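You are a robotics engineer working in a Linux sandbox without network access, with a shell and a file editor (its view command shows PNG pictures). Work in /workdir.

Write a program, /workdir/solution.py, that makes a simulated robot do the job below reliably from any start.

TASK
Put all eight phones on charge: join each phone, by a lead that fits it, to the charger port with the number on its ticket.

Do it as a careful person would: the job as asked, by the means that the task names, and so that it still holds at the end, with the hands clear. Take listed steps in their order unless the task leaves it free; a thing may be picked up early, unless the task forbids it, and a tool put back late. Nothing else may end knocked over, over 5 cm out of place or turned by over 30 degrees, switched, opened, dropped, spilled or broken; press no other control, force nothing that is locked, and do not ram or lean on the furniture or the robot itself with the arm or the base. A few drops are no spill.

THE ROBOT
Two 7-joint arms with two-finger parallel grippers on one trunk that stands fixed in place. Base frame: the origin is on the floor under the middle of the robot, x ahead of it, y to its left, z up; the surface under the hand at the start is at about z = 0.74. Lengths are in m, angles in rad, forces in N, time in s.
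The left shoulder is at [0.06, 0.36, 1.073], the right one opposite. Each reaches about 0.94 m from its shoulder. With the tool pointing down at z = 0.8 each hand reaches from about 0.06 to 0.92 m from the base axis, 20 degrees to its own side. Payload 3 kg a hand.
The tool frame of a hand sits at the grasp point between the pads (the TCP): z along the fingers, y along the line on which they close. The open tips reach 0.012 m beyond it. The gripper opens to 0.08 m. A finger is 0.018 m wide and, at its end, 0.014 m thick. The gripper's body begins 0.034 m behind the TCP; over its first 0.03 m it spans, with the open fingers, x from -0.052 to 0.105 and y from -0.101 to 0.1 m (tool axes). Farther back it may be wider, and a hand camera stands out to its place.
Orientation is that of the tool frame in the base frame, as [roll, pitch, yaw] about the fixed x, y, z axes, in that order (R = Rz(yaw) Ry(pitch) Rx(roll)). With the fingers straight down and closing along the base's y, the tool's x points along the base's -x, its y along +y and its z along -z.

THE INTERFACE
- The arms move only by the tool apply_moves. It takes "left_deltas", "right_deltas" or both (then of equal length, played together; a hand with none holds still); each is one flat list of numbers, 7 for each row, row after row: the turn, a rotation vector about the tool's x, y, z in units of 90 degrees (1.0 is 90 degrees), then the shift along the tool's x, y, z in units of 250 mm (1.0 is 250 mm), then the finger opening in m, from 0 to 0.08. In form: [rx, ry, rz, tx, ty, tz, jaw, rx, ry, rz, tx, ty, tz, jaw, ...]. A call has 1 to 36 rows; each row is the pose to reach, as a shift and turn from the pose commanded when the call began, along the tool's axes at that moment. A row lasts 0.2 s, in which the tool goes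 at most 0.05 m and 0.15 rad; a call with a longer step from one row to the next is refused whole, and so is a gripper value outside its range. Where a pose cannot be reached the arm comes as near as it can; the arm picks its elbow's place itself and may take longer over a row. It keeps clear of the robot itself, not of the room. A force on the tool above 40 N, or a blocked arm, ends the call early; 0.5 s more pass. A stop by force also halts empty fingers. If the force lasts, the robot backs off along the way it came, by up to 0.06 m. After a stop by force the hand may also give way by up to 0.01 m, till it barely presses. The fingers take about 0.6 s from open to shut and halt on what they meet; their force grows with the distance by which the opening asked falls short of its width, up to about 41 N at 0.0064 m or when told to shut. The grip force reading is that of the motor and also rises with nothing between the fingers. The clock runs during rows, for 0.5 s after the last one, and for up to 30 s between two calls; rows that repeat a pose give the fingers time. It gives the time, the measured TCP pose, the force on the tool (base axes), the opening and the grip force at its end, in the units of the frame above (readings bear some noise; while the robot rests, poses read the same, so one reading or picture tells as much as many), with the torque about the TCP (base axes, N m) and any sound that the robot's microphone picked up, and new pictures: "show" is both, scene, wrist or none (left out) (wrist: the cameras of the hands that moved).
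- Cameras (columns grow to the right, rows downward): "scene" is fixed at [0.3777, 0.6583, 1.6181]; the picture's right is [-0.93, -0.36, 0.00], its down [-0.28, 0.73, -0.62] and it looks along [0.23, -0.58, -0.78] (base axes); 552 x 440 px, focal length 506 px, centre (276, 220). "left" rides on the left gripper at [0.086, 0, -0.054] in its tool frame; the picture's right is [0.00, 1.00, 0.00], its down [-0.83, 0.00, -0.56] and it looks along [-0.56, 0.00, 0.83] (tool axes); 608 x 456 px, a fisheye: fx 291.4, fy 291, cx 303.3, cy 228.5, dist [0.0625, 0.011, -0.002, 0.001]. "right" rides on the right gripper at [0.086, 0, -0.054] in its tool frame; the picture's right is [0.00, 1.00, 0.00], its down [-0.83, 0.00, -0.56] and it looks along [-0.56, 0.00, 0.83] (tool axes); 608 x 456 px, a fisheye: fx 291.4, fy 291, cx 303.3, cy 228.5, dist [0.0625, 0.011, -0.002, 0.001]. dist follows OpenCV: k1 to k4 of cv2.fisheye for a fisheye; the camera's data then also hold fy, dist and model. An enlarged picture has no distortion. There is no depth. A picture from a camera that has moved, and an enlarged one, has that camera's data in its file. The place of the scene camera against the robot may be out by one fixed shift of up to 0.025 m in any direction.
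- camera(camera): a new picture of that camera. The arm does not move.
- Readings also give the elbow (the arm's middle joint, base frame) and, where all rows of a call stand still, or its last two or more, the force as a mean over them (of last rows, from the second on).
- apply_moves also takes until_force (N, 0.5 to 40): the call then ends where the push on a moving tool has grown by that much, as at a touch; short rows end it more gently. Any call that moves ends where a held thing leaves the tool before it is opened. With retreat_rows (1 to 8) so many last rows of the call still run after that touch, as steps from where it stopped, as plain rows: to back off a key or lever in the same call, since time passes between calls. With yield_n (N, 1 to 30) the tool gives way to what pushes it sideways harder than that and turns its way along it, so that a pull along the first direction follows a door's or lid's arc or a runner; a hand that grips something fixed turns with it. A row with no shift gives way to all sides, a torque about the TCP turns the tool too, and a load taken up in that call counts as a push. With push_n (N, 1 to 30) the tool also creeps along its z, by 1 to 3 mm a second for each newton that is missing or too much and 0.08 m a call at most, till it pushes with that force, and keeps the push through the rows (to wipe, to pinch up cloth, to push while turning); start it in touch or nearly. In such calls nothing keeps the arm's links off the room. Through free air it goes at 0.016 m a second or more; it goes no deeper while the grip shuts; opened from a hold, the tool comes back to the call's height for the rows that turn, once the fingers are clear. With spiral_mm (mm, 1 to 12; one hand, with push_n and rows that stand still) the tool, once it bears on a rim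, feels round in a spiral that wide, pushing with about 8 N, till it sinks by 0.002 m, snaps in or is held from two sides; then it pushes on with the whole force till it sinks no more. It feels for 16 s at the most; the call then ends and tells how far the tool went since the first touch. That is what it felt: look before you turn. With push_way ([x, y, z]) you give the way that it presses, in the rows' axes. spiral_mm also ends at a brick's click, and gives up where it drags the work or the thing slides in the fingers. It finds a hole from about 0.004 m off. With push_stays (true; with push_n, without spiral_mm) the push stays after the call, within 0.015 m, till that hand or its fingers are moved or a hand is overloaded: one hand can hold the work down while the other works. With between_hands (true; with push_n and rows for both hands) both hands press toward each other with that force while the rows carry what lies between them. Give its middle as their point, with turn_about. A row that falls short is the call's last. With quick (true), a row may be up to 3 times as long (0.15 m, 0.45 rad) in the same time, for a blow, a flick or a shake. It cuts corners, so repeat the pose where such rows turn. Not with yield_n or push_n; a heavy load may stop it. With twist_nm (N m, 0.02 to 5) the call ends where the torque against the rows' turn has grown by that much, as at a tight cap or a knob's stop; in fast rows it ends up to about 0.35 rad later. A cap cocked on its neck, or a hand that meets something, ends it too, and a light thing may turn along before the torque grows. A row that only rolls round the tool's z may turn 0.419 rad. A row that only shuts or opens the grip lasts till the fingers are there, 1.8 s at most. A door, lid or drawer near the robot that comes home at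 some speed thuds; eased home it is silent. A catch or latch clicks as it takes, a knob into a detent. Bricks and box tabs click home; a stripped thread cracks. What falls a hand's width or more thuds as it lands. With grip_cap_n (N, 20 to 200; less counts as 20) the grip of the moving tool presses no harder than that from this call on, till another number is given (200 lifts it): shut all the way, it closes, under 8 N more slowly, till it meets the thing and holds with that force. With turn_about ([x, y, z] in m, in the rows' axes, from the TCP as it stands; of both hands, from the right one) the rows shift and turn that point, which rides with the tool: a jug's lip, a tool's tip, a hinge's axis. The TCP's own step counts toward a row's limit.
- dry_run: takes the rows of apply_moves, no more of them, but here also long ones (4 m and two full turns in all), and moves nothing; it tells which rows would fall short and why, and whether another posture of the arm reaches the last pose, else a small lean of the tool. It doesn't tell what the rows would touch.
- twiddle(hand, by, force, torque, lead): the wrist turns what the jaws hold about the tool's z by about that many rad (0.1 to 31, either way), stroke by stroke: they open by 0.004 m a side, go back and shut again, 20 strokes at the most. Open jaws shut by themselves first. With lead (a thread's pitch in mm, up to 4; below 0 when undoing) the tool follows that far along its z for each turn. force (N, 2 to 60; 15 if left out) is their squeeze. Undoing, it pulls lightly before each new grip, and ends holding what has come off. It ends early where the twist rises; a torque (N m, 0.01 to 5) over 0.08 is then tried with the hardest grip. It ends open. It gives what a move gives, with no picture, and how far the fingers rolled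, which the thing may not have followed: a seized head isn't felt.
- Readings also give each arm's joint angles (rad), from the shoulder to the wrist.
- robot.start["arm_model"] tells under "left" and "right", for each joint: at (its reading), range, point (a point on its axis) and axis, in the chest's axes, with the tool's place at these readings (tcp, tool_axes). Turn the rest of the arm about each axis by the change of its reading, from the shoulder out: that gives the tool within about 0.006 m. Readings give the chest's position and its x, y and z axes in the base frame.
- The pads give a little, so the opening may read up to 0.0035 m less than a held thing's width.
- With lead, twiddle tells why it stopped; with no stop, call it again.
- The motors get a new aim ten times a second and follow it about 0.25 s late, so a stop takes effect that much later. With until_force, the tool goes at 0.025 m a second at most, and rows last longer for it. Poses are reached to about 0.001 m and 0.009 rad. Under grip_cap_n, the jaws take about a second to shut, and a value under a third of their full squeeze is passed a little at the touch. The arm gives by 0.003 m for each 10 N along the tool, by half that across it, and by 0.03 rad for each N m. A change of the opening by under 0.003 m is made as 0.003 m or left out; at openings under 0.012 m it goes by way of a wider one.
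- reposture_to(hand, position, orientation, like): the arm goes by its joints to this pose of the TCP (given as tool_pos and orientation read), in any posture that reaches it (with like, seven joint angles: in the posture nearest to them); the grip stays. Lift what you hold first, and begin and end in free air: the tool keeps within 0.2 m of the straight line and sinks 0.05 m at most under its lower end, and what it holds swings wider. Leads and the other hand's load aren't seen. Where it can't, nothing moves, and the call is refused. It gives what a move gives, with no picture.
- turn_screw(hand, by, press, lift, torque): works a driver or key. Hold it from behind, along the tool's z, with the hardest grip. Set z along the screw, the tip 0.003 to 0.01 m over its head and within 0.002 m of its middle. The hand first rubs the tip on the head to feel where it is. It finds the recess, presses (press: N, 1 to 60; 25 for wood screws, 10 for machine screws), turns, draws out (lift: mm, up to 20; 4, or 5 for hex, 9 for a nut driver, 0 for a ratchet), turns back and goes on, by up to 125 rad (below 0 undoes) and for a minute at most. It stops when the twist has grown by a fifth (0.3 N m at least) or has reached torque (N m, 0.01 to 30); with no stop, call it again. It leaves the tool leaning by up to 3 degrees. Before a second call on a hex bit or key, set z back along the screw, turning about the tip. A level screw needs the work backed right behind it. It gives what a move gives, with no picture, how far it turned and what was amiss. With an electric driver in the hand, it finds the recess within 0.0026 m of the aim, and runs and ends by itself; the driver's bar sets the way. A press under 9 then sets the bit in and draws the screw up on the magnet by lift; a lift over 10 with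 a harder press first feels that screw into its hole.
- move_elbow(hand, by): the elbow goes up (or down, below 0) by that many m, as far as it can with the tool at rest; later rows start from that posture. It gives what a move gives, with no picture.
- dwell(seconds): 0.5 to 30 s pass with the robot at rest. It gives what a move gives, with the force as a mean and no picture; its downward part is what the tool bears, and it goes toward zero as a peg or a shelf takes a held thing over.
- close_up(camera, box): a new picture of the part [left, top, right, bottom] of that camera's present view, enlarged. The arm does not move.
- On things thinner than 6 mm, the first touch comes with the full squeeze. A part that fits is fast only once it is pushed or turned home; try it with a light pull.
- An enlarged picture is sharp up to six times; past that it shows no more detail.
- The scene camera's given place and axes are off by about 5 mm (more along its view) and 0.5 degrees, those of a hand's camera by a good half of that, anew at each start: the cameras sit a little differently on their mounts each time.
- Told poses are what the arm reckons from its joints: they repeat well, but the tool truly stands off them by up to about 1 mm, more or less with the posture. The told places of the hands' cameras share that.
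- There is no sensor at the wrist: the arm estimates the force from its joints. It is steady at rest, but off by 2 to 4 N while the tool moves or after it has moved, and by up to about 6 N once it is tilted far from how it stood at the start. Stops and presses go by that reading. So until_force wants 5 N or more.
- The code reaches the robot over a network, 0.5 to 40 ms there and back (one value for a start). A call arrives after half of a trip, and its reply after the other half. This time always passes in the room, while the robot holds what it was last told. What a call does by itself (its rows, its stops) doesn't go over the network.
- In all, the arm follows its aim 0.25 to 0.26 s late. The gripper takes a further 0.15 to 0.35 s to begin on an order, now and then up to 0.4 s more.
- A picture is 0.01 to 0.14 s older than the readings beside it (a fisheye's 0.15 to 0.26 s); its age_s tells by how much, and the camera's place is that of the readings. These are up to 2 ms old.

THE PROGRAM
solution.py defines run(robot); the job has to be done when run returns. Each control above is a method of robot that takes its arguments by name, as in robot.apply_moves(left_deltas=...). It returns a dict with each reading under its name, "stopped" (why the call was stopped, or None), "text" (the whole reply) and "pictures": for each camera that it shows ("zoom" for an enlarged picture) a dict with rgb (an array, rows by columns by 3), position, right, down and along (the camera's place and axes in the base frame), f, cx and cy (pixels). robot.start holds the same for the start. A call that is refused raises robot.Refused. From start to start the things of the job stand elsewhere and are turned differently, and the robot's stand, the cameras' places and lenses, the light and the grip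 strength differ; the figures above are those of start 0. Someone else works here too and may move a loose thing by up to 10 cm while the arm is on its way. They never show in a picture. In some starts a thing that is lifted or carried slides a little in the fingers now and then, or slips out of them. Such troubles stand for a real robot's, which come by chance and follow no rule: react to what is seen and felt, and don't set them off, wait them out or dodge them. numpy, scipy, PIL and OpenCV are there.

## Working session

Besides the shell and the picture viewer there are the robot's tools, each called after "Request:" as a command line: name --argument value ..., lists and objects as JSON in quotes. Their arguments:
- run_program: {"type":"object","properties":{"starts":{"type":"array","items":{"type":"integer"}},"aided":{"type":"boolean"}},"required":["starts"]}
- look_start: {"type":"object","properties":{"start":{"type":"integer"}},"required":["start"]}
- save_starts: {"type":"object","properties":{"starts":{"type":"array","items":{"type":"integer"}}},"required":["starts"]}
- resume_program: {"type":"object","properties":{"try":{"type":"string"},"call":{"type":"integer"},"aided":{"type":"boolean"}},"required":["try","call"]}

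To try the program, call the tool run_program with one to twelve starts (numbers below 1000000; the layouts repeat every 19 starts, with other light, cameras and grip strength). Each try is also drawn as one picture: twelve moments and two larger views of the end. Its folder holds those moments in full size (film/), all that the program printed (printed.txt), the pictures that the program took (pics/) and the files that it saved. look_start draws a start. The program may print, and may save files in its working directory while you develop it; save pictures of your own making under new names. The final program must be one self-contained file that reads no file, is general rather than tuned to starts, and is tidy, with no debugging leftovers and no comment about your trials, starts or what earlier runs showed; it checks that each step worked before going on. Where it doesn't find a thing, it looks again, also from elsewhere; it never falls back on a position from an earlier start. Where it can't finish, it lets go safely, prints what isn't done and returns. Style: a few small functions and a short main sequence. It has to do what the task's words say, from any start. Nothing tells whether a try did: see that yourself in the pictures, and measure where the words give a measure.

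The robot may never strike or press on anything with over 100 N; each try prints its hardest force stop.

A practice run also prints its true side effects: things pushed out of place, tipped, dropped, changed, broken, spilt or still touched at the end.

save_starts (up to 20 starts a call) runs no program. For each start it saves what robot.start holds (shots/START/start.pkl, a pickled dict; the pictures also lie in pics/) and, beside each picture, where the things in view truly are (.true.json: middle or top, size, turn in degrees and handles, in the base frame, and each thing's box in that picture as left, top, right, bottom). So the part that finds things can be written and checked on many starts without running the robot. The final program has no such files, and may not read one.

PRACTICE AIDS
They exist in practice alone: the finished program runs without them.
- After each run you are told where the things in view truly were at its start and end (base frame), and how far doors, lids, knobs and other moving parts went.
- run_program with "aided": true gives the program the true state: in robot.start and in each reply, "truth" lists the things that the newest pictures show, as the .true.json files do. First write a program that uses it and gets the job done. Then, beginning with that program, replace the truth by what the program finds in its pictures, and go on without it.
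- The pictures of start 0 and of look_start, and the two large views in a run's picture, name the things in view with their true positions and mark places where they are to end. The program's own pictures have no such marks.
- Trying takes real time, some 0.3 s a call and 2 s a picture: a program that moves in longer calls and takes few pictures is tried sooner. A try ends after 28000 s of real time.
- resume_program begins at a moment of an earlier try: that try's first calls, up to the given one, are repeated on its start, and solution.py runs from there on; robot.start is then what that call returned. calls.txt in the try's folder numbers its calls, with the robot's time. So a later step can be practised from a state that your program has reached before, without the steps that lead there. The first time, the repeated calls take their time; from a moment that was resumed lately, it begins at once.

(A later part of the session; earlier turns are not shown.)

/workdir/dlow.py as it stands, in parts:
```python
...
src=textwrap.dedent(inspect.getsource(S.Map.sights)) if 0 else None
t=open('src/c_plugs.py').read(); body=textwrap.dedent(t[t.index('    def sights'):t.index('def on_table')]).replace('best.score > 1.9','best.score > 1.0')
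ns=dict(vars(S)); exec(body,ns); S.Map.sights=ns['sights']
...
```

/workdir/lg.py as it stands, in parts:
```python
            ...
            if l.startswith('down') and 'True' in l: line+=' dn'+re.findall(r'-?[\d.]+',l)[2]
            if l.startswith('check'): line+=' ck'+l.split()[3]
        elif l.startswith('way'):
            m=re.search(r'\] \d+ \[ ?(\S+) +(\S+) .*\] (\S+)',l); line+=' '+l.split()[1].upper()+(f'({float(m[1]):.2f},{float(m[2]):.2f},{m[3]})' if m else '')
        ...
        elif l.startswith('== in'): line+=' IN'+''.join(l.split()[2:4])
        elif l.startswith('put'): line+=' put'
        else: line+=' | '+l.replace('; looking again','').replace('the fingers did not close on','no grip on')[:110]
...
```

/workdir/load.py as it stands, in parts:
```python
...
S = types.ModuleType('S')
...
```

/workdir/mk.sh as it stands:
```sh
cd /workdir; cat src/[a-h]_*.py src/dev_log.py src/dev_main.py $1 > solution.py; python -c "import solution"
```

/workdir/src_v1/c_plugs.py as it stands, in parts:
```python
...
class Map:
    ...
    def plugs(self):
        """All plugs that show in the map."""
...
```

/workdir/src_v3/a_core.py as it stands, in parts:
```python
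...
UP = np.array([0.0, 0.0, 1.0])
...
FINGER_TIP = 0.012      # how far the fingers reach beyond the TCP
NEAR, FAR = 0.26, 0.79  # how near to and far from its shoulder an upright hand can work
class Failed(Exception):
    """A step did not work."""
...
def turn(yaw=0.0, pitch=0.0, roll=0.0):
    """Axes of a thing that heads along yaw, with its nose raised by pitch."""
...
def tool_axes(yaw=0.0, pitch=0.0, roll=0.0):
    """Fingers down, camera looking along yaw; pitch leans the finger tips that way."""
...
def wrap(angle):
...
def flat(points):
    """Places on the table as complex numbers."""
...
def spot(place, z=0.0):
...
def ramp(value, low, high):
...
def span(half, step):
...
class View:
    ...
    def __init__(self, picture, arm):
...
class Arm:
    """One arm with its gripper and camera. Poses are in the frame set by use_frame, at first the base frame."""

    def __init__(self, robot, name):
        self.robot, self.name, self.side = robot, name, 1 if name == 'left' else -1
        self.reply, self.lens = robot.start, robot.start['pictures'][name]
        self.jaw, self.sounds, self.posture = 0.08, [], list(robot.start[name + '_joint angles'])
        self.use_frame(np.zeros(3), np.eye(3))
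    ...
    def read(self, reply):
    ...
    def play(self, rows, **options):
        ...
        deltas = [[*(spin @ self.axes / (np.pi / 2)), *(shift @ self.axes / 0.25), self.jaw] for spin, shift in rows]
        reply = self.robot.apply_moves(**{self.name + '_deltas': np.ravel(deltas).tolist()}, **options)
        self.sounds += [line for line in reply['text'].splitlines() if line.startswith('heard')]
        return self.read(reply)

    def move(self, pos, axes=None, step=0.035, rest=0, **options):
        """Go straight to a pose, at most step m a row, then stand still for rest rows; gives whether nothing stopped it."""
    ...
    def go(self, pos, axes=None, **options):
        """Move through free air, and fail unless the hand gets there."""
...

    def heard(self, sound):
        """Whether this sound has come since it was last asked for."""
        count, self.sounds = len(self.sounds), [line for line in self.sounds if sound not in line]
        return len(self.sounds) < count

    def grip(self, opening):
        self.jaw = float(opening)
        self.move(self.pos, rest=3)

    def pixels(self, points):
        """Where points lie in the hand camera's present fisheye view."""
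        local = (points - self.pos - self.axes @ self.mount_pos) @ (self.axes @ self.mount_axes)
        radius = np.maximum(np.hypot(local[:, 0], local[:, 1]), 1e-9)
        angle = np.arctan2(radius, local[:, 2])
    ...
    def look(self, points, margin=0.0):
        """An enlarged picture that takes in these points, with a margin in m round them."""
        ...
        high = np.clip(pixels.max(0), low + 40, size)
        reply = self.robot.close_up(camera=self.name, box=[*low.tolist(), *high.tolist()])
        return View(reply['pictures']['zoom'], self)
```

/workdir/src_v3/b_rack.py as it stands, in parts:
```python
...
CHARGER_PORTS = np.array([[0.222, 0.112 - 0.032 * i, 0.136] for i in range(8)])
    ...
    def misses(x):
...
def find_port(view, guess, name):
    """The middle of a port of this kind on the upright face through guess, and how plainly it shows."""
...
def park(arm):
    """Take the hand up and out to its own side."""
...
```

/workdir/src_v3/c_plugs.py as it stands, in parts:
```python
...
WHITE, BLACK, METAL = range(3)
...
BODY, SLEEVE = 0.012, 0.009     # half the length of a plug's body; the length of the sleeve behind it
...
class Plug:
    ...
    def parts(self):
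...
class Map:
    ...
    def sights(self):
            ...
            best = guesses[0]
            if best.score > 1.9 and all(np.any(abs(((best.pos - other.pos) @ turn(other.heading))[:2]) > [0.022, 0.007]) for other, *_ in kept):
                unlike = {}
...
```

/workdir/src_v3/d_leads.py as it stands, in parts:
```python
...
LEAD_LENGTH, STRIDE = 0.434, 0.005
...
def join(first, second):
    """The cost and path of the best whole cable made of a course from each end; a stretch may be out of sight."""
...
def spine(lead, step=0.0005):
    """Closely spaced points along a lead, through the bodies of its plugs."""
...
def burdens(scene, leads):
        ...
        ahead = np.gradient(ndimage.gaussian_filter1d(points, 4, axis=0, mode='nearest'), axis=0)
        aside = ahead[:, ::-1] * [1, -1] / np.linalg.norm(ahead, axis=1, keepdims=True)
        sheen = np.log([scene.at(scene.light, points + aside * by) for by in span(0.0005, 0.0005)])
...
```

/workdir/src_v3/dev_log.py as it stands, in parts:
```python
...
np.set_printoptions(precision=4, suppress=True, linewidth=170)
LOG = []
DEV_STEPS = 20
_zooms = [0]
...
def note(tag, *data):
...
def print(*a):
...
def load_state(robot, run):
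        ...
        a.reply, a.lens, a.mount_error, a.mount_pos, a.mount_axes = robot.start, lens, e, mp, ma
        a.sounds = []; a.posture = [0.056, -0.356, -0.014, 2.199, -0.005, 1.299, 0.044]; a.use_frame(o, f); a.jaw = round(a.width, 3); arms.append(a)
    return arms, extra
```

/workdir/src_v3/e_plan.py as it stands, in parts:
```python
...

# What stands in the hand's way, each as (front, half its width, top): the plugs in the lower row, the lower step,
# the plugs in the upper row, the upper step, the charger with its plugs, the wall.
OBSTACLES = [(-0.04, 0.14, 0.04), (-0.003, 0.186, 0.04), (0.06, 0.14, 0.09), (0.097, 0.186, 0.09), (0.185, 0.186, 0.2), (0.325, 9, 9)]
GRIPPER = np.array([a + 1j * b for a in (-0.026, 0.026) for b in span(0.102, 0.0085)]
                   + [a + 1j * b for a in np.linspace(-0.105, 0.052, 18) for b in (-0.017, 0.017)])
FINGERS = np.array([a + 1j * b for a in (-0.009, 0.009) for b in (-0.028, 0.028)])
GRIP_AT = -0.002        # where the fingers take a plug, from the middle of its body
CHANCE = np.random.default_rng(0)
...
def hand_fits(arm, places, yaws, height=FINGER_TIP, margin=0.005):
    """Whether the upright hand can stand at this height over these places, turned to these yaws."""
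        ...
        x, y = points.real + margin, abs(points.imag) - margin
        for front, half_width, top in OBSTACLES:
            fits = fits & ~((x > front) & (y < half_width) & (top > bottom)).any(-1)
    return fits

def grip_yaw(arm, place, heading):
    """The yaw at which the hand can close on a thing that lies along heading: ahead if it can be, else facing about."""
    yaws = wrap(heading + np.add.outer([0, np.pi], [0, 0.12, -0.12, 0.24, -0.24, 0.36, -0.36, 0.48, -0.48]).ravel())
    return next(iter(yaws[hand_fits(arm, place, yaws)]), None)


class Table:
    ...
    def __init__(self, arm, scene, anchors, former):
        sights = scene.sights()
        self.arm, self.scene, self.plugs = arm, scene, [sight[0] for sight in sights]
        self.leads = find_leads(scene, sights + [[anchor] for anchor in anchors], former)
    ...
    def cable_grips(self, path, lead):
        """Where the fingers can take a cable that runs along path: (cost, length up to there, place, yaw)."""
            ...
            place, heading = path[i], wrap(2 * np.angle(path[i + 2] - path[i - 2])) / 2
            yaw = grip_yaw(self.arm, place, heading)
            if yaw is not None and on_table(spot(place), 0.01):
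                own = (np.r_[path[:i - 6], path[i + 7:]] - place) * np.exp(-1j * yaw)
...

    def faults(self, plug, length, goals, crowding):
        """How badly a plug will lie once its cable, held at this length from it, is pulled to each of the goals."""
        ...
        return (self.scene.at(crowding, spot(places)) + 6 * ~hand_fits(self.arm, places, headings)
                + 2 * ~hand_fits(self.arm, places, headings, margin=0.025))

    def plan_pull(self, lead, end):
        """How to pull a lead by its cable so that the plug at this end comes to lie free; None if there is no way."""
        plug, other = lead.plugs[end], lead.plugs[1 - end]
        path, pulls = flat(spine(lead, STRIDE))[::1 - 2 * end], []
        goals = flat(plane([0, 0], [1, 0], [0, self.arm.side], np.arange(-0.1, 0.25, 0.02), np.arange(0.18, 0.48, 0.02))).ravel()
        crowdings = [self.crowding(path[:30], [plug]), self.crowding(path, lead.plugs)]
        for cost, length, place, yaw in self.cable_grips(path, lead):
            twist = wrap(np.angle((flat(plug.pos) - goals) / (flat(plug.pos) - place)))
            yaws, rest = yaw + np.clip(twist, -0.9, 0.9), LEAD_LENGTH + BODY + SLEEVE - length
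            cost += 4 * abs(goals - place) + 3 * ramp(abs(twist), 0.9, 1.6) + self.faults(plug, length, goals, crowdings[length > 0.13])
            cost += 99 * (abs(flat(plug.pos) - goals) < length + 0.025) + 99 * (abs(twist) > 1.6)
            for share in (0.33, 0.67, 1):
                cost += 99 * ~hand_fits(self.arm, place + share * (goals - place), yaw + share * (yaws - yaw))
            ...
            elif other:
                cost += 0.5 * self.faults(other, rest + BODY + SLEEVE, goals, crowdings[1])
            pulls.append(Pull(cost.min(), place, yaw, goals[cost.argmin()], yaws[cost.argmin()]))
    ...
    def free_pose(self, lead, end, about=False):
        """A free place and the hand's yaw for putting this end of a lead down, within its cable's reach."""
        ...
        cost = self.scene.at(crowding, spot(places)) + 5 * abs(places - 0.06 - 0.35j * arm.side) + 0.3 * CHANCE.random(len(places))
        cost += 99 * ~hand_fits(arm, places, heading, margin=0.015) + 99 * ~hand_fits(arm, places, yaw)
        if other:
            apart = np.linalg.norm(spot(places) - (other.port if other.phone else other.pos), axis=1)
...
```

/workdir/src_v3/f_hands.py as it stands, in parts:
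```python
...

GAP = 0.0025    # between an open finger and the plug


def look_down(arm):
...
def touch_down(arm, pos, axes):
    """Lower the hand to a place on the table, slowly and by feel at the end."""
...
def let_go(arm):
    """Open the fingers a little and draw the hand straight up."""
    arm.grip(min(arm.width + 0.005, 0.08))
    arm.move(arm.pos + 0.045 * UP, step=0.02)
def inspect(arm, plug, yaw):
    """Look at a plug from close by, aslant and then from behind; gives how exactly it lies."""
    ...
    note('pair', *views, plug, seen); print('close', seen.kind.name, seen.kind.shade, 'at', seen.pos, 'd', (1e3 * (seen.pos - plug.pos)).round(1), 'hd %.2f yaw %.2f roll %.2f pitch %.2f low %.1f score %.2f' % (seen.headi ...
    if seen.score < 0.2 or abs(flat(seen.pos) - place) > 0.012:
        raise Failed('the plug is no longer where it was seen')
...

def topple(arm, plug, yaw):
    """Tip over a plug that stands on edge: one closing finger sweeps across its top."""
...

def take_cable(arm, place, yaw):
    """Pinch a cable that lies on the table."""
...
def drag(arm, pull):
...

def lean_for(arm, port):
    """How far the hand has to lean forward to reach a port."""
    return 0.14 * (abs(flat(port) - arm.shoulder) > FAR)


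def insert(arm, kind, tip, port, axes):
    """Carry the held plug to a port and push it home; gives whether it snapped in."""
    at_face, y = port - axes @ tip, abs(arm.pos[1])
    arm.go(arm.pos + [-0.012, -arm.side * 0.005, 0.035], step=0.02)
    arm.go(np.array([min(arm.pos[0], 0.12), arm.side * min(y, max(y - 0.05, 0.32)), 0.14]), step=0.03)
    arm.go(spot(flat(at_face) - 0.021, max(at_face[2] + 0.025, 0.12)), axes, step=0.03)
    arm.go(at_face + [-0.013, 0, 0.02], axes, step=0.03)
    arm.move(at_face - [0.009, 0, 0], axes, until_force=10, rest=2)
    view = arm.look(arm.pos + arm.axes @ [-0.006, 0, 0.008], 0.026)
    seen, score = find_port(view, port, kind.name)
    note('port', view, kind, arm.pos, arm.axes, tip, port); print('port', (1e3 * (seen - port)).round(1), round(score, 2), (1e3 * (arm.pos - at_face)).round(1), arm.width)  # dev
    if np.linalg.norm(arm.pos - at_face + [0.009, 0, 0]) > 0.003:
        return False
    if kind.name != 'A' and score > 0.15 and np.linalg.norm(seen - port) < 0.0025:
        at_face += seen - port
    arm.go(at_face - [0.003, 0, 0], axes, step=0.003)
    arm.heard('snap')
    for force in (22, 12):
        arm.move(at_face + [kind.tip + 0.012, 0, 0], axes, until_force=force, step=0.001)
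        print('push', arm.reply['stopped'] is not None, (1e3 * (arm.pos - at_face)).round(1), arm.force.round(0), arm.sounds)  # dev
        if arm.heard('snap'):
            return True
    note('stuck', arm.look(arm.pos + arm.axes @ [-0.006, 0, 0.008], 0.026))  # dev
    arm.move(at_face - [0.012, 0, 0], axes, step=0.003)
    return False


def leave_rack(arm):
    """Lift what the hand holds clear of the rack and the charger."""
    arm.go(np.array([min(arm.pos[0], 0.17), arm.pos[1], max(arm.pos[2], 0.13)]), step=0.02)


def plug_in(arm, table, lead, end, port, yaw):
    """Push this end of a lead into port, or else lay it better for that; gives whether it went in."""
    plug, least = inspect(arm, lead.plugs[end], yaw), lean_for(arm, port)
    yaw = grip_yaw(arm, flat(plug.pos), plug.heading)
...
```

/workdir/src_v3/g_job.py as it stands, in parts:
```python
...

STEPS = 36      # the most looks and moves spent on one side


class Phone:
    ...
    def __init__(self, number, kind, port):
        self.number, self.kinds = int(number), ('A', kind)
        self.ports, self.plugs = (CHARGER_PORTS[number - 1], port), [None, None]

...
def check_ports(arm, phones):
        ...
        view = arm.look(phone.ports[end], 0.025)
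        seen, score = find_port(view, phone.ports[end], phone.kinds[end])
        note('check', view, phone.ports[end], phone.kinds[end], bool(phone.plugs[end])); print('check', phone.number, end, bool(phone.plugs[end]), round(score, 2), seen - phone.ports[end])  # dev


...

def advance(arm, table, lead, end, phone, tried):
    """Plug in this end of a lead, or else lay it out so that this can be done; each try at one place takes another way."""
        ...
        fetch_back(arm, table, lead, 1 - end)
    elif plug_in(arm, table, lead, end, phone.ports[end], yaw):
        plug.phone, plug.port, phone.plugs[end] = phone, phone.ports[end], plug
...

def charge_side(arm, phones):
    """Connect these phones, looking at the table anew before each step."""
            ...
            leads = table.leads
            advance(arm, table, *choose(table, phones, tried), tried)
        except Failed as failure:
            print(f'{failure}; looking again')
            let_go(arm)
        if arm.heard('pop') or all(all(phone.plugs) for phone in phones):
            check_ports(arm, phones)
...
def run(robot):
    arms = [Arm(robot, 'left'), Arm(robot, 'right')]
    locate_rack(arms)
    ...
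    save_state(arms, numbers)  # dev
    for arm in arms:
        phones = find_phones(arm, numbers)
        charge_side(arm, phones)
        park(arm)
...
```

```bash
cd /workdir; python - <<'E'
def sub(path, *pairs):
    s=open(path).read()
    for a,b in pairs:
        assert s.count(a)==1,(path,a,s.count(a))
        s=s.replace(a,b)
    open(path,'w').write(s)
sub('src/c_plugs.py',('best.score > 1.9 and','best.score > 1.4 and'))
sub('src/a_core.py',
("    def __init__(self, robot, name):\n        self.robot, self.name, self.side = robot, name, 1 if name == 'left' else -1\n",
 "    def __init__(self, robot, name, sounds):\n        self.robot, self.name, self.side = robot, name, 1 if name == 'left' else -1\n"),
("self.jaw, self.sounds, self.posture = 0.08, [], ","self.jaw, self.sounds, self.posture = 0.08, sounds, "),
("        reply = self.robot.apply_moves(**{self.name + '_deltas': np.ravel(deltas).tolist()}, **options)\n        self.sounds += [line for line in reply['text'].splitlines() if line.startswith('heard')]\n        return self.read(reply)\n",
 "        return self.read(self.listen(self.robot.apply_moves(**{self.name + '_deltas': np.ravel(deltas).tolist()}, **options)))\n"),
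("    def heard(self, sound):\n        \"\"\"Whether this sound has come since it was last asked for.\"\"\"\n        count, self.sounds = len(self.sounds), [line for line in self.sounds if sound not in line]\n        return len(self.sounds) < count\n",
 "    def listen(self, reply):\n        self.sounds += [line for line in reply['text'].splitlines() if line.startswith('heard')]\n        return reply\n\n"
 "    def heard(self, sound):\n        \"\"\"Whether this sound has come since it was last asked for.\"\"\"\n        count, self.sounds[:] = len(self.sounds), [line for line in self.sounds if sound not in line]\n        return len(self.sounds) < count\n"),
("        self.move(self.pos, rest=3)\n","        self.move(self.pos, rest=3)\n\n    def holds(self, width):\n        \"\"\"Whether the fingers are shut on a thing about this wide.\"\"\"\n        return self.jaw == 0 and -0.0022 < self.width - width < 0.0004\n"),
("reply = self.robot.close_up(camera=self.name, box=[*low.tolist(), *high.tolist()])","reply = self.listen(self.robot.close_up(camera=self.name, box=[*low.tolist(), *high.tolist()]))"))
sub('src/d_leads.py',("aside = ahead[:, ::-1] * [1, -1] / np.linalg.norm(ahead, axis=1, keepdims=True)","aside = ahead[:, ::-1] * [1, -1] / (np.linalg.norm(ahead, axis=1, keepdims=True) + 1e-9)"))
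sub('src/e_plan.py',
("""# What stands in the hand's way, each as (front, half its width, top): the plugs in the lower row, the lower step,
# the plugs in the upper row, the upper step, the charger with its plugs, the wall.
OBSTACLES = [(-0.04, 0.14, 0.04), (-0.003, 0.186, 0.04), (0.06, 0.14, 0.09), (0.097, 0.186, 0.09), (0.185, 0.186, 0.2), (0.325, 9, 9)]
""","""# What stands in the hand's way, each as (front, least and most distance from the rack's middle line, top).
OBSTACLES = [(-0.04, -1, 0.14, 0.04), (-0.003, -1, 0.186, 0.04),    # the lower row's plugs and step
             (0.06, -1, 0.14, 0.09), (0.097, -1, 0.186, 0.09),      # the upper row's
             (0.185, -1, 0.186, 0.2),                               # the charger with its plugs
             (0.325, -1, 9, 9), (0.278, 0.5, 9, 9)]                 # the wall, and the door frame beyond the table
"""),
("FINGERS = np.array([a + 1j * b for a in (-0.009, 0.009) for b in (-0.028, 0.028)])","FINGERS = np.array([a + 1j * b for a in span(0.009, 0.0045) for b in span(0.028, 0.007)])"),
("        for front, half_width, top in OBSTACLES:\n            fits = fits & ~((x > front) & (y < half_width) & (top > bottom)).any(-1)",
 "        for front, inner, outer, top in OBSTACLES:\n            fits = fits & ~((x > front) & (y > inner) & (y < outer) & (top > bottom)).any(-1)"),
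("""    yaws = wrap(heading + np.add.outer([0, np.pi], [0, 0.12, -0.12, 0.24, -0.24, 0.36, -0.36, 0.48, -0.48]).ravel())
    return next(iter(yaws[hand_fits(arm, place, yaws)]), None)
""","""    ways = sorted(product((0, np.pi), span(most, 0.08)), key=lambda way: abs(way[1]) + 0.16 * way[0])
    yaws = wrap(heading + np.sum(ways, axis=1))
    return next(iter(yaws[hand_fits(arm, place, yaws)]), None)


def cramped(places):
    \"\"\"Whether a plug here would come to lie too near the rack when its lead's other end is taken to the charger.\"\"\"
    return (abs(places.imag) < 0.31) & (places.real > 0)
"""),
("def grip_yaw(arm, place, heading):\n    \"\"\"The yaw at which the hand can close on a thing that lies along heading: ahead if it can be, else facing about.\"\"\"",
 "def grip_yaw(arm, place, heading, most=0.72):\n    \"\"\"The yaw at which the hand can close on a thing that lies along heading: at most so far askew, or facing about.\"\"\""),
("self.arm, self.scene, self.plugs = arm, scene, [sight[0] for sight in sights]","self.arm, self.scene, self.plugs = arm, scene, [sight[0] for sight in sights if sight[0].score > 1.9]"),
("yaw = grip_yaw(self.arm, place, heading)\n            if yaw","yaw = grip_yaw(self.arm, place, heading, 0.48)\n            if yaw"),
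("def faults(self, plug, length, goals, crowding):","def faults(self, plug, length, goals, crowding, later):"),
("+ 2 * ~hand_fits(self.arm, places, headings, margin=0.025))","+ 2 * ~hand_fits(self.arm, places, headings, margin=0.025) + 5 * later * cramped(places - 0.015j * self.arm.side))"),
("cost += 4 * abs(goals - place) + 3 * ramp(abs(twist), 0.9, 1.6) + self.faults(plug, length, goals, crowdings[length > 0.13])\n",
 "cost += 4 * abs(goals - place) + 3 * ramp(abs(twist), 0.9, 1.6)\n            cost += self.faults(plug, length, goals, crowdings[length > 0.13], end and not (other and other.phone))\n"),
("self.faults(other, rest + BODY + SLEEVE, goals, crowdings[1])","self.faults(other, rest + BODY + SLEEVE, goals, crowdings[1], other.end)"),
("+ 99 * ~hand_fits(arm, places, yaw)\n","+ 99 * ~hand_fits(arm, places, yaw) + 3 * end * cramped(places)\n"),
)
s=open('src/f_hands.py').read()
head=s[:s.index('def topple')]
cable=s[s.index('def take_cable'):s.index('def lean_for')]
head=head.replace("GAP = 0.0025    # between an open finger and the plug\n","GAP = 0.0025    # between an open finger and the plug\nHold = namedtuple('Hold', 'kind middle lean roll')  # a plug's middle in the tool frame; the hand's lean that holds it level\n")
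head=head.replace("arm.grip(min(arm.width + 0.005, 0.08))","arm.grip(min(arm.width + 0.004, 0.08))")
head=head.replace("if seen.score < 0.2 or","if seen.score < (0.45 if plug.kind.shade == WHITE else 0.2) or")
new=head+'''def fit_for(hold, least):
    """Whether a plug held like this can be pushed into a port at which the hand has to lean by least."""
    return (abs(hold.roll) < 0.08 or hold.kind.name == 'round') and least - (0.06 if hold.kind.name == 'A' else 0.25) < hold.lean < 0.35


def take_plug(arm, plug, yaw, lean):
    """Grip a plug and raise it. One that will need turning is gripped well back, to leave its front to the other hand."""
    about = np.pi * (abs(wrap(yaw - plug.heading)) > np.pi / 2)
    pitch = 0 if about else np.clip(lean + plug.pitch, -0.35 * ramp(plug.pos[0], 0.2, 0.12), lean + 0.05)
    hold = Hold(plug.kind, None, pitch - plug.pitch, plug.roll * (plug.kind.name != 'round'))
    skew, width = abs(wrap(yaw + about - plug.heading)), np.ptp(plug.parts()[2][1] @ turn(plug.heading)[:, 1])
    opening = arm.jaw = width / np.cos(skew) + 0.018 * np.tan(skew) + 2 * GAP
    axes, middle = tool_axes(yaw, pitch), plug.pos + (GRIP_AT if about or fit_for(hold, lean) else GRIP_BACK) * plug.axes[:, 0]
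    depth = min(plug.kind.height / 2 + 0.0015 * abs(np.sin(hold.roll)), middle[2] - 0.0006 - 0.009 * abs(np.sin(pitch)))
    pos = middle + (depth - FINGER_TIP) * axes[:, 2]
    touch_down(arm, pos, axes)
    print('down', (1e3 * (arm.pos - pos)).round(1), arm.reply['stopped'] is not None, 'depth %.1f' % (1e3 * depth))  # dev
    if arm.pos[2] > pos[2] + depth + 0.0008:
        raise Failed('a finger came down on something')
    arm.grip(0)
    print('width %.1f of %.1f' % (1e3 * arm.width, 1e3 * width))  # dev
    if arm.width > width + 0.0007:      # a cable has got in between: grip above it
        arm.grip(opening)
        arm.move(pos + depth * UP, axes, rest=1)
        arm.grip(0)
        print('again %.1f' % (1e3 * arm.width))  # dev
    if abs(hold.roll) > 0.6 and arm.holds(plug.kind.height):    # the squeeze has set it on edge
        hold = hold._replace(roll=np.sign(hold.roll) * np.pi / 2)
    elif abs(hold.roll) < 0.6 and arm.holds(plug.kind.width - 0.0012):  # or flat
        hold = hold._replace(roll=0.0)
    elif not width - 0.0026 < arm.width < width + 0.0007:
        raise Failed('the fingers did not close on the plug alone')
    hold = hold._replace(middle=(plug.pos - arm.pos) @ tool_axes(plug.heading, pitch) * [1, 0, 1])
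    arm.go(arm.pos + 0.02 * UP - 0.003 * plug.axes[:, 0], step=0.01)
    return hold


def facing(arm, hold, gap=0.0):
    """The pose in which the other hand, pointing at the held plug's tip, has its fingers round the body's front."""
    axes = arm.axes @ tool_axes(0, hold.lean).T @ turn(roll=hold.roll)
    return (arm.pos + arm.axes @ hold.middle + (FINGER_TIP + 0.004 + gap) * axes[:, 0],
            axes @ [[0, 0, -1], [-arm.side, 0, 0], [0, arm.side, 0]])


def regrip(arm, helper, hold, lean):
    """Have the other hand take the held plug and turn it square to the fingers, which then grip it anew."""
    kind, roll = hold.kind, hold.roll + np.pi * arm.side * (hold.kind.name == 'C' and arm.side * hold.roll < -0.9)
    hold, square = hold._replace(roll=roll), Hold(kind, np.array([GRIP_BACK, 0, FINGER_TIP - kind.height / 2 - 0.0005]), lean, 0.0)
    arm.go(np.array([0.04, arm.side * 0.25, 0.2]), tool_axes())
    arm.go(np.array([0.04, arm.side * 0.08, 0.26]), tool_axes(-arm.side * np.pi / 2, 0.7 + hold.lean), rest=2)
    try:
        helper.jaw = kind.height + 0.011
        helper.go(*facing(arm, hold, 0.1))
        helper.go(*facing(arm, hold, 0.025), step=0.02, rest=1)
        helper.move(*facing(arm, hold), until_force=7, rest=1)
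        print('helper', (1e3 * (helper.pos - facing(arm, hold)[0])).round(1), helper.reply['stopped'] is not None, 'roll %.2f' % roll)  # dev
        helper.grip(0)
        print('helper width %.1f' % (1e3 * helper.width)); note('g', arm.look(arm.pos + arm.axes @ [-0.006, 0, 0.008], 0.026))  # dev
        if not helper.holds(kind.height + 0.0005 * (abs(np.sin(2 * roll)) > 0.1)) and not helper.holds(kind.height + 0.002):
            raise Failed('the other hand did not get hold of the plug')
        arm.grip(kind.width + 0.009)
        helper.move(*facing(arm, square), rest=2)
        print('turned', (1e3 * (helper.pos - facing(arm, square)[0])).round(1), 'width %.1f' % (1e3 * helper.width))  # dev
        arm.grip(0)
    finally:
        helper.grip(kind.height + 0.007)
        helper.move(helper.pos - 0.08 * helper.axes[:, 2], step=0.02)
        park(helper)
    print('regripped %.1f' % (1e3 * arm.width)); note('g', arm.look(arm.pos + arm.axes @ [-0.006, 0, 0.008], 0.026))  # dev
    arm.go(np.array([0.06, arm.side * 0.2, 0.2]), tool_axes(0, lean))
    if not arm.holds(kind.width - 0.0005):
        raise Failed('the plug did not sit square in the fingers')
    return square


'''+cable+'''def lean_for(arm, port):
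    """How far the hand has to lean forward to reach a port."""
    return 0.14 * (abs(flat(port) - arm.shoulder) > FAR)


def lift_off(arm):
    """Raise the held plug from the table, on this side of the rack."""
    arm.go(arm.pos + [-0.012, -arm.side * 0.005, 0.035], step=0.02)
    y = abs(arm.pos[1])
    arm.go(np.array([min(arm.pos[0], 0.12), arm.side * min(y, max(y - 0.05, 0.32)), 0.14]), step=0.03)


def insert(arm, hold, port, aside):
    """Carry the held plug to a port, coming down so far aside of it, and push it home; gives whether it snapped in."""
    kind, axes, width = hold.kind, tool_axes(0, hold.lean), arm.width
    at_face = port - axes @ hold.middle - [BODY + kind.tip, 0, 0]
    arm.go(spot(flat(at_face) - 0.021 + 1j * aside, max(at_face[2] + 0.025, 0.12)), axes, step=0.03)
    arm.go(at_face + [-0.013, aside, 0.02], axes, step=0.03)
    if aside:
        arm.move(at_face + [-0.011, aside, 0], axes, until_force=10)
    arm.move(at_face - [0.009, 0, 0], axes, until_force=10, rest=2)
    view = arm.look(arm.pos + arm.axes @ [-0.006, 0, 0.008], 0.026)
    seen, score = find_port(view, port, kind.name)
    note('port', view, kind, arm.pos, arm.axes, hold.middle, port); print('port', (1e3 * (seen - port)).round(1), round(score, 2), (1e3 * (arm.pos - at_face)).round(1), arm.width)  # dev
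    if np.linalg.norm(arm.pos - at_face + [0.009, 0, 0]) > 0.003 or arm.width < width - 0.002:
        return False
    if kind.name != 'A' and score > 0.15 and np.linalg.norm(seen - port) < 0.0025:
        at_face += seen - port
    arm.go(at_face - [0.003, 0, 0], axes, step=0.003)
    arm.heard('snap')
    for force in (22, 12):
        arm.move(at_face + [kind.tip + 0.012, 0, 0], axes, until_force=force, step=0.001)
        print('push', arm.reply['stopped'] is not None, (1e3 * (arm.pos - at_face)).round(1), arm.force.round(0), arm.sounds)  # dev
        if arm.heard('snap'):
            return True
    note('stuck', arm.look(arm.pos + arm.axes @ [-0.006, 0, 0.008], 0.026))  # dev
    arm.move(at_face - [0.012, 0, 0], axes, step=0.003)
    return False


def leave_rack(arm):
    """Lift what the hand holds clear of the rack and the charger."""
    arm.go(np.array([min(arm.pos[0], 0.17), arm.pos[1], max(arm.pos[2], 0.13)]), step=0.02)


def plug_in(arm, helper, table, lead, end, phone, yaw):
    """Push this end of a lead into its port, or else lay it better for that; gives whether it went in."""
    plug, port = inspect(arm, lead.plugs[end], yaw), phone.ports[end]
    yaw, lean = grip_yaw(arm, flat(plug.pos), plug.heading), lean_for(arm, port)
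    if yaw is None:
        raise Failed('the hand has no room at the plug')
    skew, hold = abs(wrap(yaw - plug.heading)), take_plug(arm, plug, yaw, lean)
    if skew < 0.5:
        lift_off(arm)
        if not fit_for(hold, lean):
            hold = regrip(arm, helper, hold, lean)
        if insert(arm, hold, port, end * arm.side * (0, 0.022, -0.022)[phone.misses[end] % 3]):
            let_go(arm)
            note('done', arm.look(port - [0.02, 0, 0], 0.04))  # dev
            return True
        print(f'the {plug.kind.name} plug did not snap in')
        phone.misses[end] += 1
        leave_rack(arm)
    put_down(arm, *table.free_pose(lead, end, skew > np.pi / 2), hold.lean * (skew < np.pi / 2))
    return False


def unplug(arm, plug):
    """Grip a plug that sits in its port and draw it out."""
    axes, middle = tool_axes(0, lean_for(arm, plug.port)), plug.port + [GRIP_AT - BODY - 0.001, 0, 0.008]
    arm.jaw = plug.kind.width + (0.004 if plug.end else 0.002)
    arm.go(spot(flat(middle) - 0.012, 0.2), axes)
    arm.go(middle + 0.02 * UP, axes, step=0.03, rest=1)
    arm.move(middle, axes, until_force=15, rest=1)
    arm.grip(0)
    print('unplug', (1e3 * (arm.pos - middle)).round(1), arm.width); note('g', arm.look(arm.pos + arm.axes @ [-0.006, 0, 0.008], 0.04))  # dev
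    if arm.holds(plug.kind.width):
        arm.move(arm.pos - [0.02, 0, 0], step=0.002, rest=1)
    if not arm.heard('pop'):
        let_go(arm)
        raise Failed('the plug did not come out of its port')


def fetch_back(arm, table, lead, end):
    """Lift a lead by this end till it hangs over the table, and lay it down anew."""
    plug = lead.plugs[end]
    print('fetch back', end, bool(plug.phone))  # dev
    if plug.phone:
        unplug(arm, plug)
        plug.phone.plugs[end] = None
    else:
        grips = table.cable_grips(flat(spine(lead, STRIDE))[::1 - 2 * end], lead)
        if not grips:
            raise Failed('a cable offers no place to grip it')
        take_cable(arm, *min(grips, key=lambda grip: grip[0])[2:])
    leave_rack(arm)
    arm.go(np.array([0.15, arm.side * 0.39, 0.42]), tool_axes(), step=0.02, rest=3)
    put_down(arm, *table.free_pose(lead._replace(plugs=[p if p is plug else None for p in lead.plugs]), end))


def give_up(arm):
    """After a step that failed: lay down whatever the hand carries, and raise the hand."""
    if arm.jaw == 0 and arm.width > 0.0006 and arm.pos[2] > 0.025:
        with suppress(Failed):
            leave_rack(arm)
            return put_down(arm, 0.07 + 0.36j * arm.side, 0.5 * arm.side)
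    let_go(arm)
'''
open('src/f_hands.py','w').write(new)
sub('src/e_plan.py',("GRIP_AT = -0.002        # where the fingers take a plug, from the middle of its body","GRIP_AT, GRIP_BACK = -0.002, -0.007     # where the fingers take a plug, from the middle of its body"))
sub('src/g_job.py',
("self.ports, self.plugs = (CHARGER_PORTS[number - 1], port), [None, None]","self.ports, self.plugs, self.misses = (CHARGER_PORTS[number - 1], port), [None, None], [0, 0]"),
("def advance(arm, table, lead, end, phone, tried):","def advance(arm, helper, table, lead, end, phone, tried):"),
("    plug, other = lead.plugs[end], lead.plugs[1 - end]\n    tries =",
 "    plug, other = lead.plugs[end], lead.plugs[1 - end]\n    if not end and plug and other and not other.phone and cramped(flat(other.pos)) and sum(map(cramped, tried)) < 3:\n        pull = table.plan_pull(lead, 1)\n        if pull:\n            tried.append(flat(other.pos))\n            print('way', 'pre', [], 0, other.pos, round(other.heading, 2))  # dev\n            return drag(arm, pull)\n    tries ="),
("elif plug_in(arm, table, lead, end, phone.ports[end], yaw):","elif plug_in(arm, helper, table, lead, end, phone, yaw):"),
("def charge_side(arm, phones):","def charge_side(arm, helper, phones):"),
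("advance(arm, table, *choose","advance(arm, helper, table, *choose"),
("            let_go(arm)\n        if arm.heard","            give_up(arm)\n        if arm.heard"),
("arms = [Arm(robot, 'left'), Arm(robot, 'right')]","sounds = []\n    arms = [Arm(robot, 'left', sounds), Arm(robot, 'right', sounds)]"),
("    for arm in arms:\n        phones = find_phones(arm, numbers)\n        charge_side(arm, phones)","    for arm, helper in (arms, arms[::-1]):\n        phones = find_phones(arm, numbers)\n        charge_side(arm, helper, phones)"),
)
sub('src/dev_log.py',("a.sounds = []; a.posture","a.sounds = _snd; a.posture"),("LOG = []\n","LOG = []; _snd = []\n"),("DEV_STEPS = 20","DEV_STEPS = 18"))
sub('lg.py',("        elif l.startswith('put')","        elif l.startswith('helper width'): line+=' hw'+l.split()[2]\n        elif l.startswith('helper'): line+=' H'+('!'+l[7:l.index(']')+1] if 'True' in l else '')\n        elif l.startswith('turned'): pass\n        elif l.startswith('regripped'): line+=' rw'+l.split()[1]\n        elif l.startswith('put')"))
E
sh mk.sh; cat > dzone.py <<'E'
from load import *
class A: side=1; shoulder=(0.06-0.47)+1j*(0.36+0.05)
for x in (-0.02,0.03,0.07,0.11,0.15,0.2,0.25):
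    row=[]
    for h in (-0.8,-0.4,0,0.4,0.8,1.2,1.6):
        ys=[y for y in np.arange(0.19,0.4,0.005) if S.grip_yaw(A,x+1j*y,h) is None]
        yd=[y for y in np.arange(0.19,0.4,0.005) if S.grip_yaw(A,x+1j*y,h) is None or abs(S.wrap(S.grip_yaw(A,x+1j*y,h)-h))>0.5]
        row.append('%.3f/%.3f'%(max(ys,default=0)+0.005,max(yd,default=0)+0.005))
    print(x,' '.join(row))
E
python dzone.py; grep -n "^check" runs/020_start1/out.txt
```

```text
-0.02 0.005/0.005 0.005/0.005 0.005/0.005 0.005/0.005 0.005/0.210 0.195/0.200 0.005/0.200
0.03 0.210/0.210 0.215/0.220 0.220/0.220 0.220/0.220 0.225/0.235 0.210/0.220 0.210/0.220
0.07 0.220/0.225 0.225/0.225 0.235/0.235 0.250/0.250 0.225/0.255 0.220/0.255 0.220/0.255
0.11 0.245/0.245 0.245/0.245 0.250/0.280 0.260/0.280 0.245/0.260 0.245/0.260 0.245/0.260
0.15 0.245/0.250 0.250/0.275 0.285/0.295 0.260/0.285 0.245/0.285 0.245/0.285 0.245/0.295
0.2 0.245/0.250 0.260/0.280 0.285/0.295 0.260/0.285 0.245/0.285 0.245/0.285 0.245/0.295
0.25 0.295/0.300 0.295/0.295 0.295/0.295 0.295/0.295 0.295/0.300 0.400/0.400 0.400/0.400
135:check 4 0 True 0.0 [ 0.    -0.005 -0.005]
136:check 4 1 True 0.12 [ 0.     -0.0022 -0.0048]
137:check 3 0 True 0.0 [ 0.    -0.005 -0.005]
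138:check 3 1 True 0.15 [0.     0.0008 0.005 ]
139:check 1 0 True 0.0 [ 0.    -0.005 -0.005]
140:check 1 1 True 0.17 [ 0.    -0.005  0.005]
141:check 2 0 True 0.04 [0.     0.0004 0.005 ]
142:check 2 1 True 0.15 [0.     0.0023 0.0047]
```

```bash
cd /workdir; cat > sub.py <<'E'
def sub(path, *pairs):
    s=open(path).read()
    for a,b in pairs:
        assert s.count(a)==1,(path,a,s.count(a))
        s=s.replace(a,b)
    open(path,'w').write(s)
E
python - <<'E'
from sub import sub
sub('src/e_plan.py',("abs(places.imag) < 0.31","abs(places.imag) < 0.295"),("cramped(places - 0.015j * self.arm.side)","cramped(places - 0.025j * self.arm.side)"))
sub('src/g_job.py',
("        seen, score = find_port(view, phone.ports[end], phone.kinds[end])\n",
 "        seen, score = find_port(view, phone.ports[end], phone.kinds[end])\n"),
("print('check', phone.number, end, bool(phone.plugs[end]), round(score, 2), seen - phone.ports[end])  # dev\n",
 "print('check', phone.number, end, bool(phone.plugs[end]), round(score, 2), seen - phone.ports[end])  # dev\n"
 "        if score > EMPTY[phone.kinds[end]] and np.linalg.norm(seen - phone.ports[end]) < 0.0015:\n"
 "            if phone.plugs[end]: print('STRUCK OFF', phone.number, end)  # dev\n"
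 "            phone.plugs[end] = None\n"),
("STEPS = 36      # the most looks and moves spent on one side\n","STEPS = 36      # the most looks and moves spent on one side\nEMPTY = {'A': 0.6, 'C': 0.3, 'round': 0.15}     # how plainly a port shows at least when no plug is in it\n"))
sub('lg.py',("            if l.startswith('check'): line+=' ck'+l.split()[3]\n",""))
E
sh mk.sh
```

```text
(no output)
```

Request:
run_program --starts '[0,2,3,5,7,19]'

```text
start 0: the program ran to its end; ended at 978 s after 716 calls; force stops 1, the hardest at 40 N; side effects: none; picture: runs/026_start0/film.png
truly, at the start (base frame, m): short white lead middle [0.493, 0.303, 0.742]; white usb a plug middle [0.651, 0.277, 0.744], turned -104.0 degrees; white usb c plug middle [0.578, 0.262, 0.743], turned -104.0 degrees; short white lead middle [0.606, -0.263, 0.743]; white usb a plug middle [0.757, -0.306, 0.744], turned -107.0 degrees; white usb c plug middle [0.684, -0.316, 0.743], turned -107.0 degrees; short black lead middle [0.517, 0.392, 0.742]; black usb a plug middle [0.677, 0.391, 0.744], turned -95.0 degrees; black round plug middle [0.609, 0.365, 0.745], turned -95.0 degrees; short white lead middle [0.598, -0.329, 0.742]; white usb a plug middle [0.75, -0.38, 0.744], turned -113.0 degrees; white usb c plug middle [0.676, -0.383, 0.743], turned -113.0 degrees; short white lead middle [0.629, 0.41, 0.743]; white usb a plug middle [0.777, 0.359, 0.744], turned -109.0 degrees; white usb c plug middle [0.704, 0.351, 0.743], turned -109.0 degrees; short black lead middle [0.481, -0.249, 0.742]
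truly, at the end (base frame, m): short white lead middle [0.562, 0.053, 0.804]; white usb a plug middle [0.735, 0.087, 0.876], turned -90.0 degrees; white usb c plug middle [0.512, 0.019, 0.77], turned -89.0 degrees; short white lead middle [0.545, -0.169, 0.794]; white usb a plug middle [0.735, -0.137, 0.876], turned -90.0 degrees; white usb c plug middle [0.512, -0.156, 0.769], turned -90.0 degrees; short black lead middle [0.582, 0.018, 0.814]; black usb a plug middle [0.735, 0.055, 0.876], turned -89.0 degrees; black round plug middle [0.613, 0.02, 0.822], turned 60.0 degrees; short white lead middle [0.575, -0.065, 0.816]; white usb a plug middle [0.735, -0.105, 0.876], turned -90.0 degrees; white usb c plug middle [0.612, -0.069, 0.82], turned -89.0 degrees; short white lead middle [0.572, 0.031, 0.805]; white usb a plug middle [0.735, -0.009, 0.876], turned -91.0 degrees; white usb c plug middle [0.612, 0.107, 0.819], turned 90.0 degrees; short black lead middle [0.544, -0.054, 0.794]

start 2: the program ran to its end; ended at 1261 s after 892 calls; force stops 1, the hardest at 40 N; side effects: none; picture: runs/026_start2/film.png
truly, at the start (base frame, m): short white lead middle [0.449, 0.317, 0.744]; white usb a plug middle [0.608, 0.315, 0.744], turned -93.0 degrees; white usb c plug middle [0.539, 0.29, 0.744], turned -95.0 degrees; short white lead middle [0.396, -0.32, 0.743]; white usb a plug middle [0.556, -0.298, 0.744], turned -83.0 degrees; white usb c plug middle [0.487, -0.333, 0.743], turned -88.0 degrees; short black lead middle [0.368, 0.449, 0.742]; black usb a plug middle [0.525, 0.42, 0.744], turned -105.0 degrees; black round plug middle [0.454, 0.406, 0.745], turned -105.0 degrees; short white lead middle [0.469, -0.333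, 0.742]; white usb a plug middle [0.628, -0.305, 0.744], turned -85.0 degrees; white usb c plug middle [0.559, -0.345, 0.743], turned -82.0 degrees; short white lead middle [0.419, 0.343, 0.744]; white usb a plug middle [0.568, 0.379, 0.744], turned -90.0 degrees; white usb c plug middle [0.52, 0.335, 0.745], turned -81.0 degrees; short black lead middle [0.403, -0.238, 0.742]
truly, at the end (base frame, m): short white lead middle [0.42, 0.056, 0.805]; white usb a plug middle [0.585, 0.087, 0.876], turned -90.0 degrees; white usb c plug middle [0.362, 0.019, 0.769], turned -90.0 degrees; short white lead middle [0.427, -0.109, 0.802]; white usb a plug middle [0.585, -0.041, 0.876], turned -90.0 degrees; white usb c plug middle [0.462, -0.157, 0.819], turned -90.0 degrees; short black lead middle [0.438, -0.016, 0.82]; black usb a plug middle [0.585, 0.054, 0.876], turned -88.0 degrees; black round plug middle [0.463, 0.019, 0.822], turned 77.0 degrees; short white lead middle [0.437, -0.146, 0.821]; white usb a plug middle [0.585, -0.105, 0.876], turned -90.0 degrees; white usb c plug middle [0.462, -0.069, 0.82], turned -89.0 degrees; short white lead middle [0.466, 0.107, 0.806]; white usb a plug middle [0.584, -0.009, 0.875], turned -89.0 degrees; white usb c plug middle [0.461, 0.111, 0.819], turned 78.0 degrees; short black lead middle [0.403, -0.072, 0.797]

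start 3: the program ran to its end; ended at 1344 s after 982 calls; force stops 1, the hardest at 40 N; side effects: none; picture: runs/026_start3/film.png
truly, at the start (base frame, m): short white lead middle [0.442, 0.242, 0.742]; white usb a plug middle [0.601, 0.223, 0.744], turned -112.0 degrees; white usb c plug middle [0.527, 0.219, 0.743], turned -112.0 degrees; short white lead middle [0.594, -0.363, 0.746]; white usb a plug middle [0.73, -0.289, 0.744], turned -61.0 degrees; white usb c plug middle [0.688, -0.35, 0.743], turned -61.0 degrees; short black lead middle [0.522, 0.415, 0.739]; black usb a plug middle [0.674, 0.369, 0.744], turned -112.0 degrees; black round plug middle [0.602, 0.364, 0.745], turned -112.0 degrees; short white lead middle [0.444, -0.384, 0.742]; white usb a plug middle [0.6, -0.415, 0.744], turned -106.0 degrees; white usb c plug middle [0.527, -0.427, 0.743], turned -106.0 degrees; short white lead middle [0.409, 0.31, 0.742]; white usb a plug middle [0.567, 0.287, 0.744], turned -103.0 degrees; white usb c plug middle [0.495, 0.271, 0.743], turned -103.0 degrees; short black lead middle [0.456, -0.276, 0.742]
truly, at the end (base frame, m): short white lead middle [0.51, -0.031, 0.801]; white usb a plug middle [0.685, -0.027, 0.876], turned -90.0 degrees; white usb c plug middle [0.462, 0.057, 0.769], turned -89.0 degrees; short white lead middle [0.515, -0.238, 0.785]; white usb a plug middle [0.685, -0.187, 0.876], turned -89.0 degrees; white usb c plug middle [0.462, -0.207, 0.77], turned -89.0 degrees; short black lead middle [0.537, -0.044, 0.811]; black usb a plug middle [0.685, 0.005, 0.876], turned -89.0 degrees; black round plug middle [0.564, -0.031, 0.822], turned 89.0 degrees; short white lead middle [0.531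, -0.189, 0.827]; white usb a plug middle [0.685, -0.155, 0.876], turned -88.0 degrees; white usb c plug middle [0.562, -0.119, 0.819], turned -89.0 degrees; short white lead middle [0.522, -0.026, 0.807]; white usb a plug middle [0.685, -0.059, 0.876], turned -90.0 degrees; white usb c plug middle [0.562, 0.057, 0.819], turned 91.0 degrees; short black lead middle [0.536, -0.177, 0.813]

start 5: the program ran to its end; ended at 910 s after 689 calls; force stops 1, the hardest at 53 N; side effects: none; picture: runs/026_start5/film.png
truly, at the start (base frame, m): short white lead middle [0.539, 0.265, 0.743]; white usb a plug middle [0.672, 0.254, 0.744], turned -69.0 degrees; white usb c plug middle [0.622, 0.2, 0.743], turned -69.0 degrees; short white lead middle [0.513, -0.237, 0.752]; white usb a plug middle [0.666, -0.276, 0.744], turned -110.0 degrees; white usb c plug middle [0.593, -0.283, 0.743], turned -110.0 degrees; short black lead middle [0.531, 0.423, 0.742]; black usb a plug middle [0.69, 0.42, 0.744], turned -96.0 degrees; black round plug middle [0.622, 0.395, 0.745], turned -96.0 degrees; short white lead middle [0.475, -0.328, 0.742]; white usb a plug middle [0.635, -0.329, 0.744], turned -95.0 degrees; white usb c plug middle [0.566, -0.355, 0.743], turned -95.0 degrees; short white lead middle [0.373, 0.389, 0.742]; white usb a plug middle [0.526, 0.344, 0.744], turned -112.0 degrees; white usb c plug middle [0.453, 0.338, 0.743], turned -112.0 degrees; short black lead middle [0.349, -0.202, 0.741]
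truly, at the end (base frame, m): short white lead middle [0.401, 0.393, 0.743]; white usb a plug middle [0.525, 0.343, 0.744], turned -84.0 degrees; white usb c plug middle [0.456, 0.294, 0.744], turned -103.0 degrees; short white lead middle [0.483, -0.179, 0.795]; white usb a plug middle [0.619, -0.224, 0.759], turned -5.0 degrees; white usb c plug middle [0.406, -0.1, 0.756], turned -165.0 degrees; short black lead middle [0.531, 0.425, 0.742]; black usb a plug middle [0.69, 0.42, 0.744], turned -96.0 degrees; black round plug middle [0.622, 0.395, 0.745], turned -96.0 degrees; short white lead middle [0.506, -0.231, 0.795]; white usb a plug middle [0.635, -0.105, 0.876], turned -90.0 degrees; white usb c plug middle [0.502, -0.388, 0.746], turned -99.0 degrees; short white lead middle [0.473, 0.026, 0.806]; white usb a plug middle [0.635, -0.009, 0.876], turned -91.0 degrees; white usb c plug middle [0.512, 0.107, 0.82], turned 90.0 degrees; short black lead middle [0.553, -0.449, 0.738]

start 7: the program ran to its end; ended at 1144 s after 819 calls; force stops 1, the hardest at 40 N; side effects: none; picture: runs/026_start7/film.png
truly, at the start (base frame, m): short white lead middle [0.675, 0.291, 0.743]; white usb a plug middle [0.832, 0.325, 0.744], turned -84.0 degrees; white usb c plug middle [0.768, 0.286, 0.743], turned -84.0 degrees; short white lead middle [0.635, -0.35, 0.742]; white usb a plug middle [0.774, -0.273, 0.744], turned -65.0 degrees; white usb c plug middle [0.728, -0.328, 0.743], turned -69.0 degrees; short black lead middle [0.632, 0.405, 0.743]; black usb a plug middle [0.793, 0.414, 0.744], turned -91.0 degrees; black round plug middle [0.723, 0.385, 0.745], turned -93.0 degrees; short white lead middle [0.567, -0.393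, 0.743]; white usb a plug middle [0.722, -0.368, 0.744], turned -81.0 degrees; white usb c plug middle [0.663, -0.403, 0.743], turned -86.0 degrees; short white lead middle [0.566, 0.379, 0.743]; white usb a plug middle [0.721, 0.345, 0.744], turned -104.0 degrees; white usb c plug middle [0.65, 0.331, 0.743], turned -106.0 degrees; short black lead middle [0.554, -0.25, 0.742]
truly, at the end (base frame, m): short white lead middle [0.68, 0.274, 0.742]; white usb a plug middle [0.827, 0.324, 0.744], turned -79.0 degrees; white usb c plug middle [0.776, 0.289, 0.743], turned -79.0 degrees; short white lead middle [0.632, -0.138, 0.825]; white usb a plug middle [0.785, -0.105, 0.876], turned -90.0 degrees; white usb c plug middle [0.662, -0.069, 0.819], turned -90.0 degrees; short black lead middle [0.678, 0.192, 0.804]; black usb a plug middle [0.785, 0.055, 0.876], turned -91.0 degrees; black round plug middle [0.661, 0.361, 0.748], turned 12.0 degrees; short white lead middle [0.625, -0.188, 0.788]; white usb a plug middle [0.785, -0.137, 0.876], turned -90.0 degrees; white usb c plug middle [0.562, -0.157, 0.769], turned -90.0 degrees; short white lead middle [0.674, 0.118, 0.831]; white usb a plug middle [0.784, -0.007, 0.877], turned -94.0 degrees; white usb c plug middle [0.658, 0.109, 0.823], turned 91.0 degrees; short black lead middle [0.603, -0.106, 0.805]

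start 19: the program ran to its end; ended at 894 s after 641 calls; force stops 0; side effects: none; picture: runs/026_start19/film.png
truly, at the start (base frame, m): short white lead middle [0.493, 0.302, 0.742]; white usb a plug middle [0.651, 0.277, 0.744], turned -104.0 degrees; white usb c plug middle [0.579, 0.262, 0.743], turned -104.0 degrees; short white lead middle [0.606, -0.264, 0.743]; white usb a plug middle [0.756, -0.306, 0.744], turned -107.0 degrees; white usb c plug middle [0.684, -0.316, 0.743], turned -107.0 degrees; short black lead middle [0.517, 0.392, 0.742]; black usb a plug middle [0.677, 0.391, 0.744], turned -95.0 degrees; black round plug middle [0.609, 0.365, 0.745], turned -95.0 degrees; short white lead middle [0.598, -0.33, 0.742]; white usb a plug middle [0.749, -0.38, 0.744], turned -113.0 degrees; white usb c plug middle [0.676, -0.383, 0.743], turned -113.0 degrees; short white lead middle [0.629, 0.409, 0.743]; white usb a plug middle [0.777, 0.359, 0.744], turned -109.0 degrees; white usb c plug middle [0.704, 0.351, 0.743], turned -109.0 degrees; short black lead middle [0.481, -0.249, 0.742]
truly, at the end (base frame, m): short white lead middle [0.454, 0.36, 0.743]; white usb a plug middle [0.605, 0.316, 0.745], turned -114.0 degrees; white usb c plug middle [0.544, 0.342, 0.743], turned -96.0 degrees; short white lead middle [0.545, -0.15, 0.795]; white usb a plug middle [0.735, -0.137, 0.876], turned -90.0 degrees; white usb c plug middle [0.512, -0.157, 0.769], turned -89.0 degrees; short black lead middle [0.511, 0.392, 0.742]; black usb a plug middle [0.668, 0.39, 0.744], turned -95.0 degrees; black round plug middle [0.601, 0.335, 0.745], turned -108.0 degrees; short white lead middle [0.581, -0.136, 0.824];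 white usb a plug middle [0.735, -0.105, 0.876], turned -90.0 degrees; white usb c plug middle [0.612, -0.069, 0.82], turned -90.0 degrees; short white lead middle [0.57, 0.033, 0.81]; white usb a plug middle [0.735, -0.009, 0.876], turned -91.0 degrees; white usb c plug middle [0.612, 0.106, 0.82], turned 90.0 degrees; short black lead middle [0.549, -0.112, 0.807]
```

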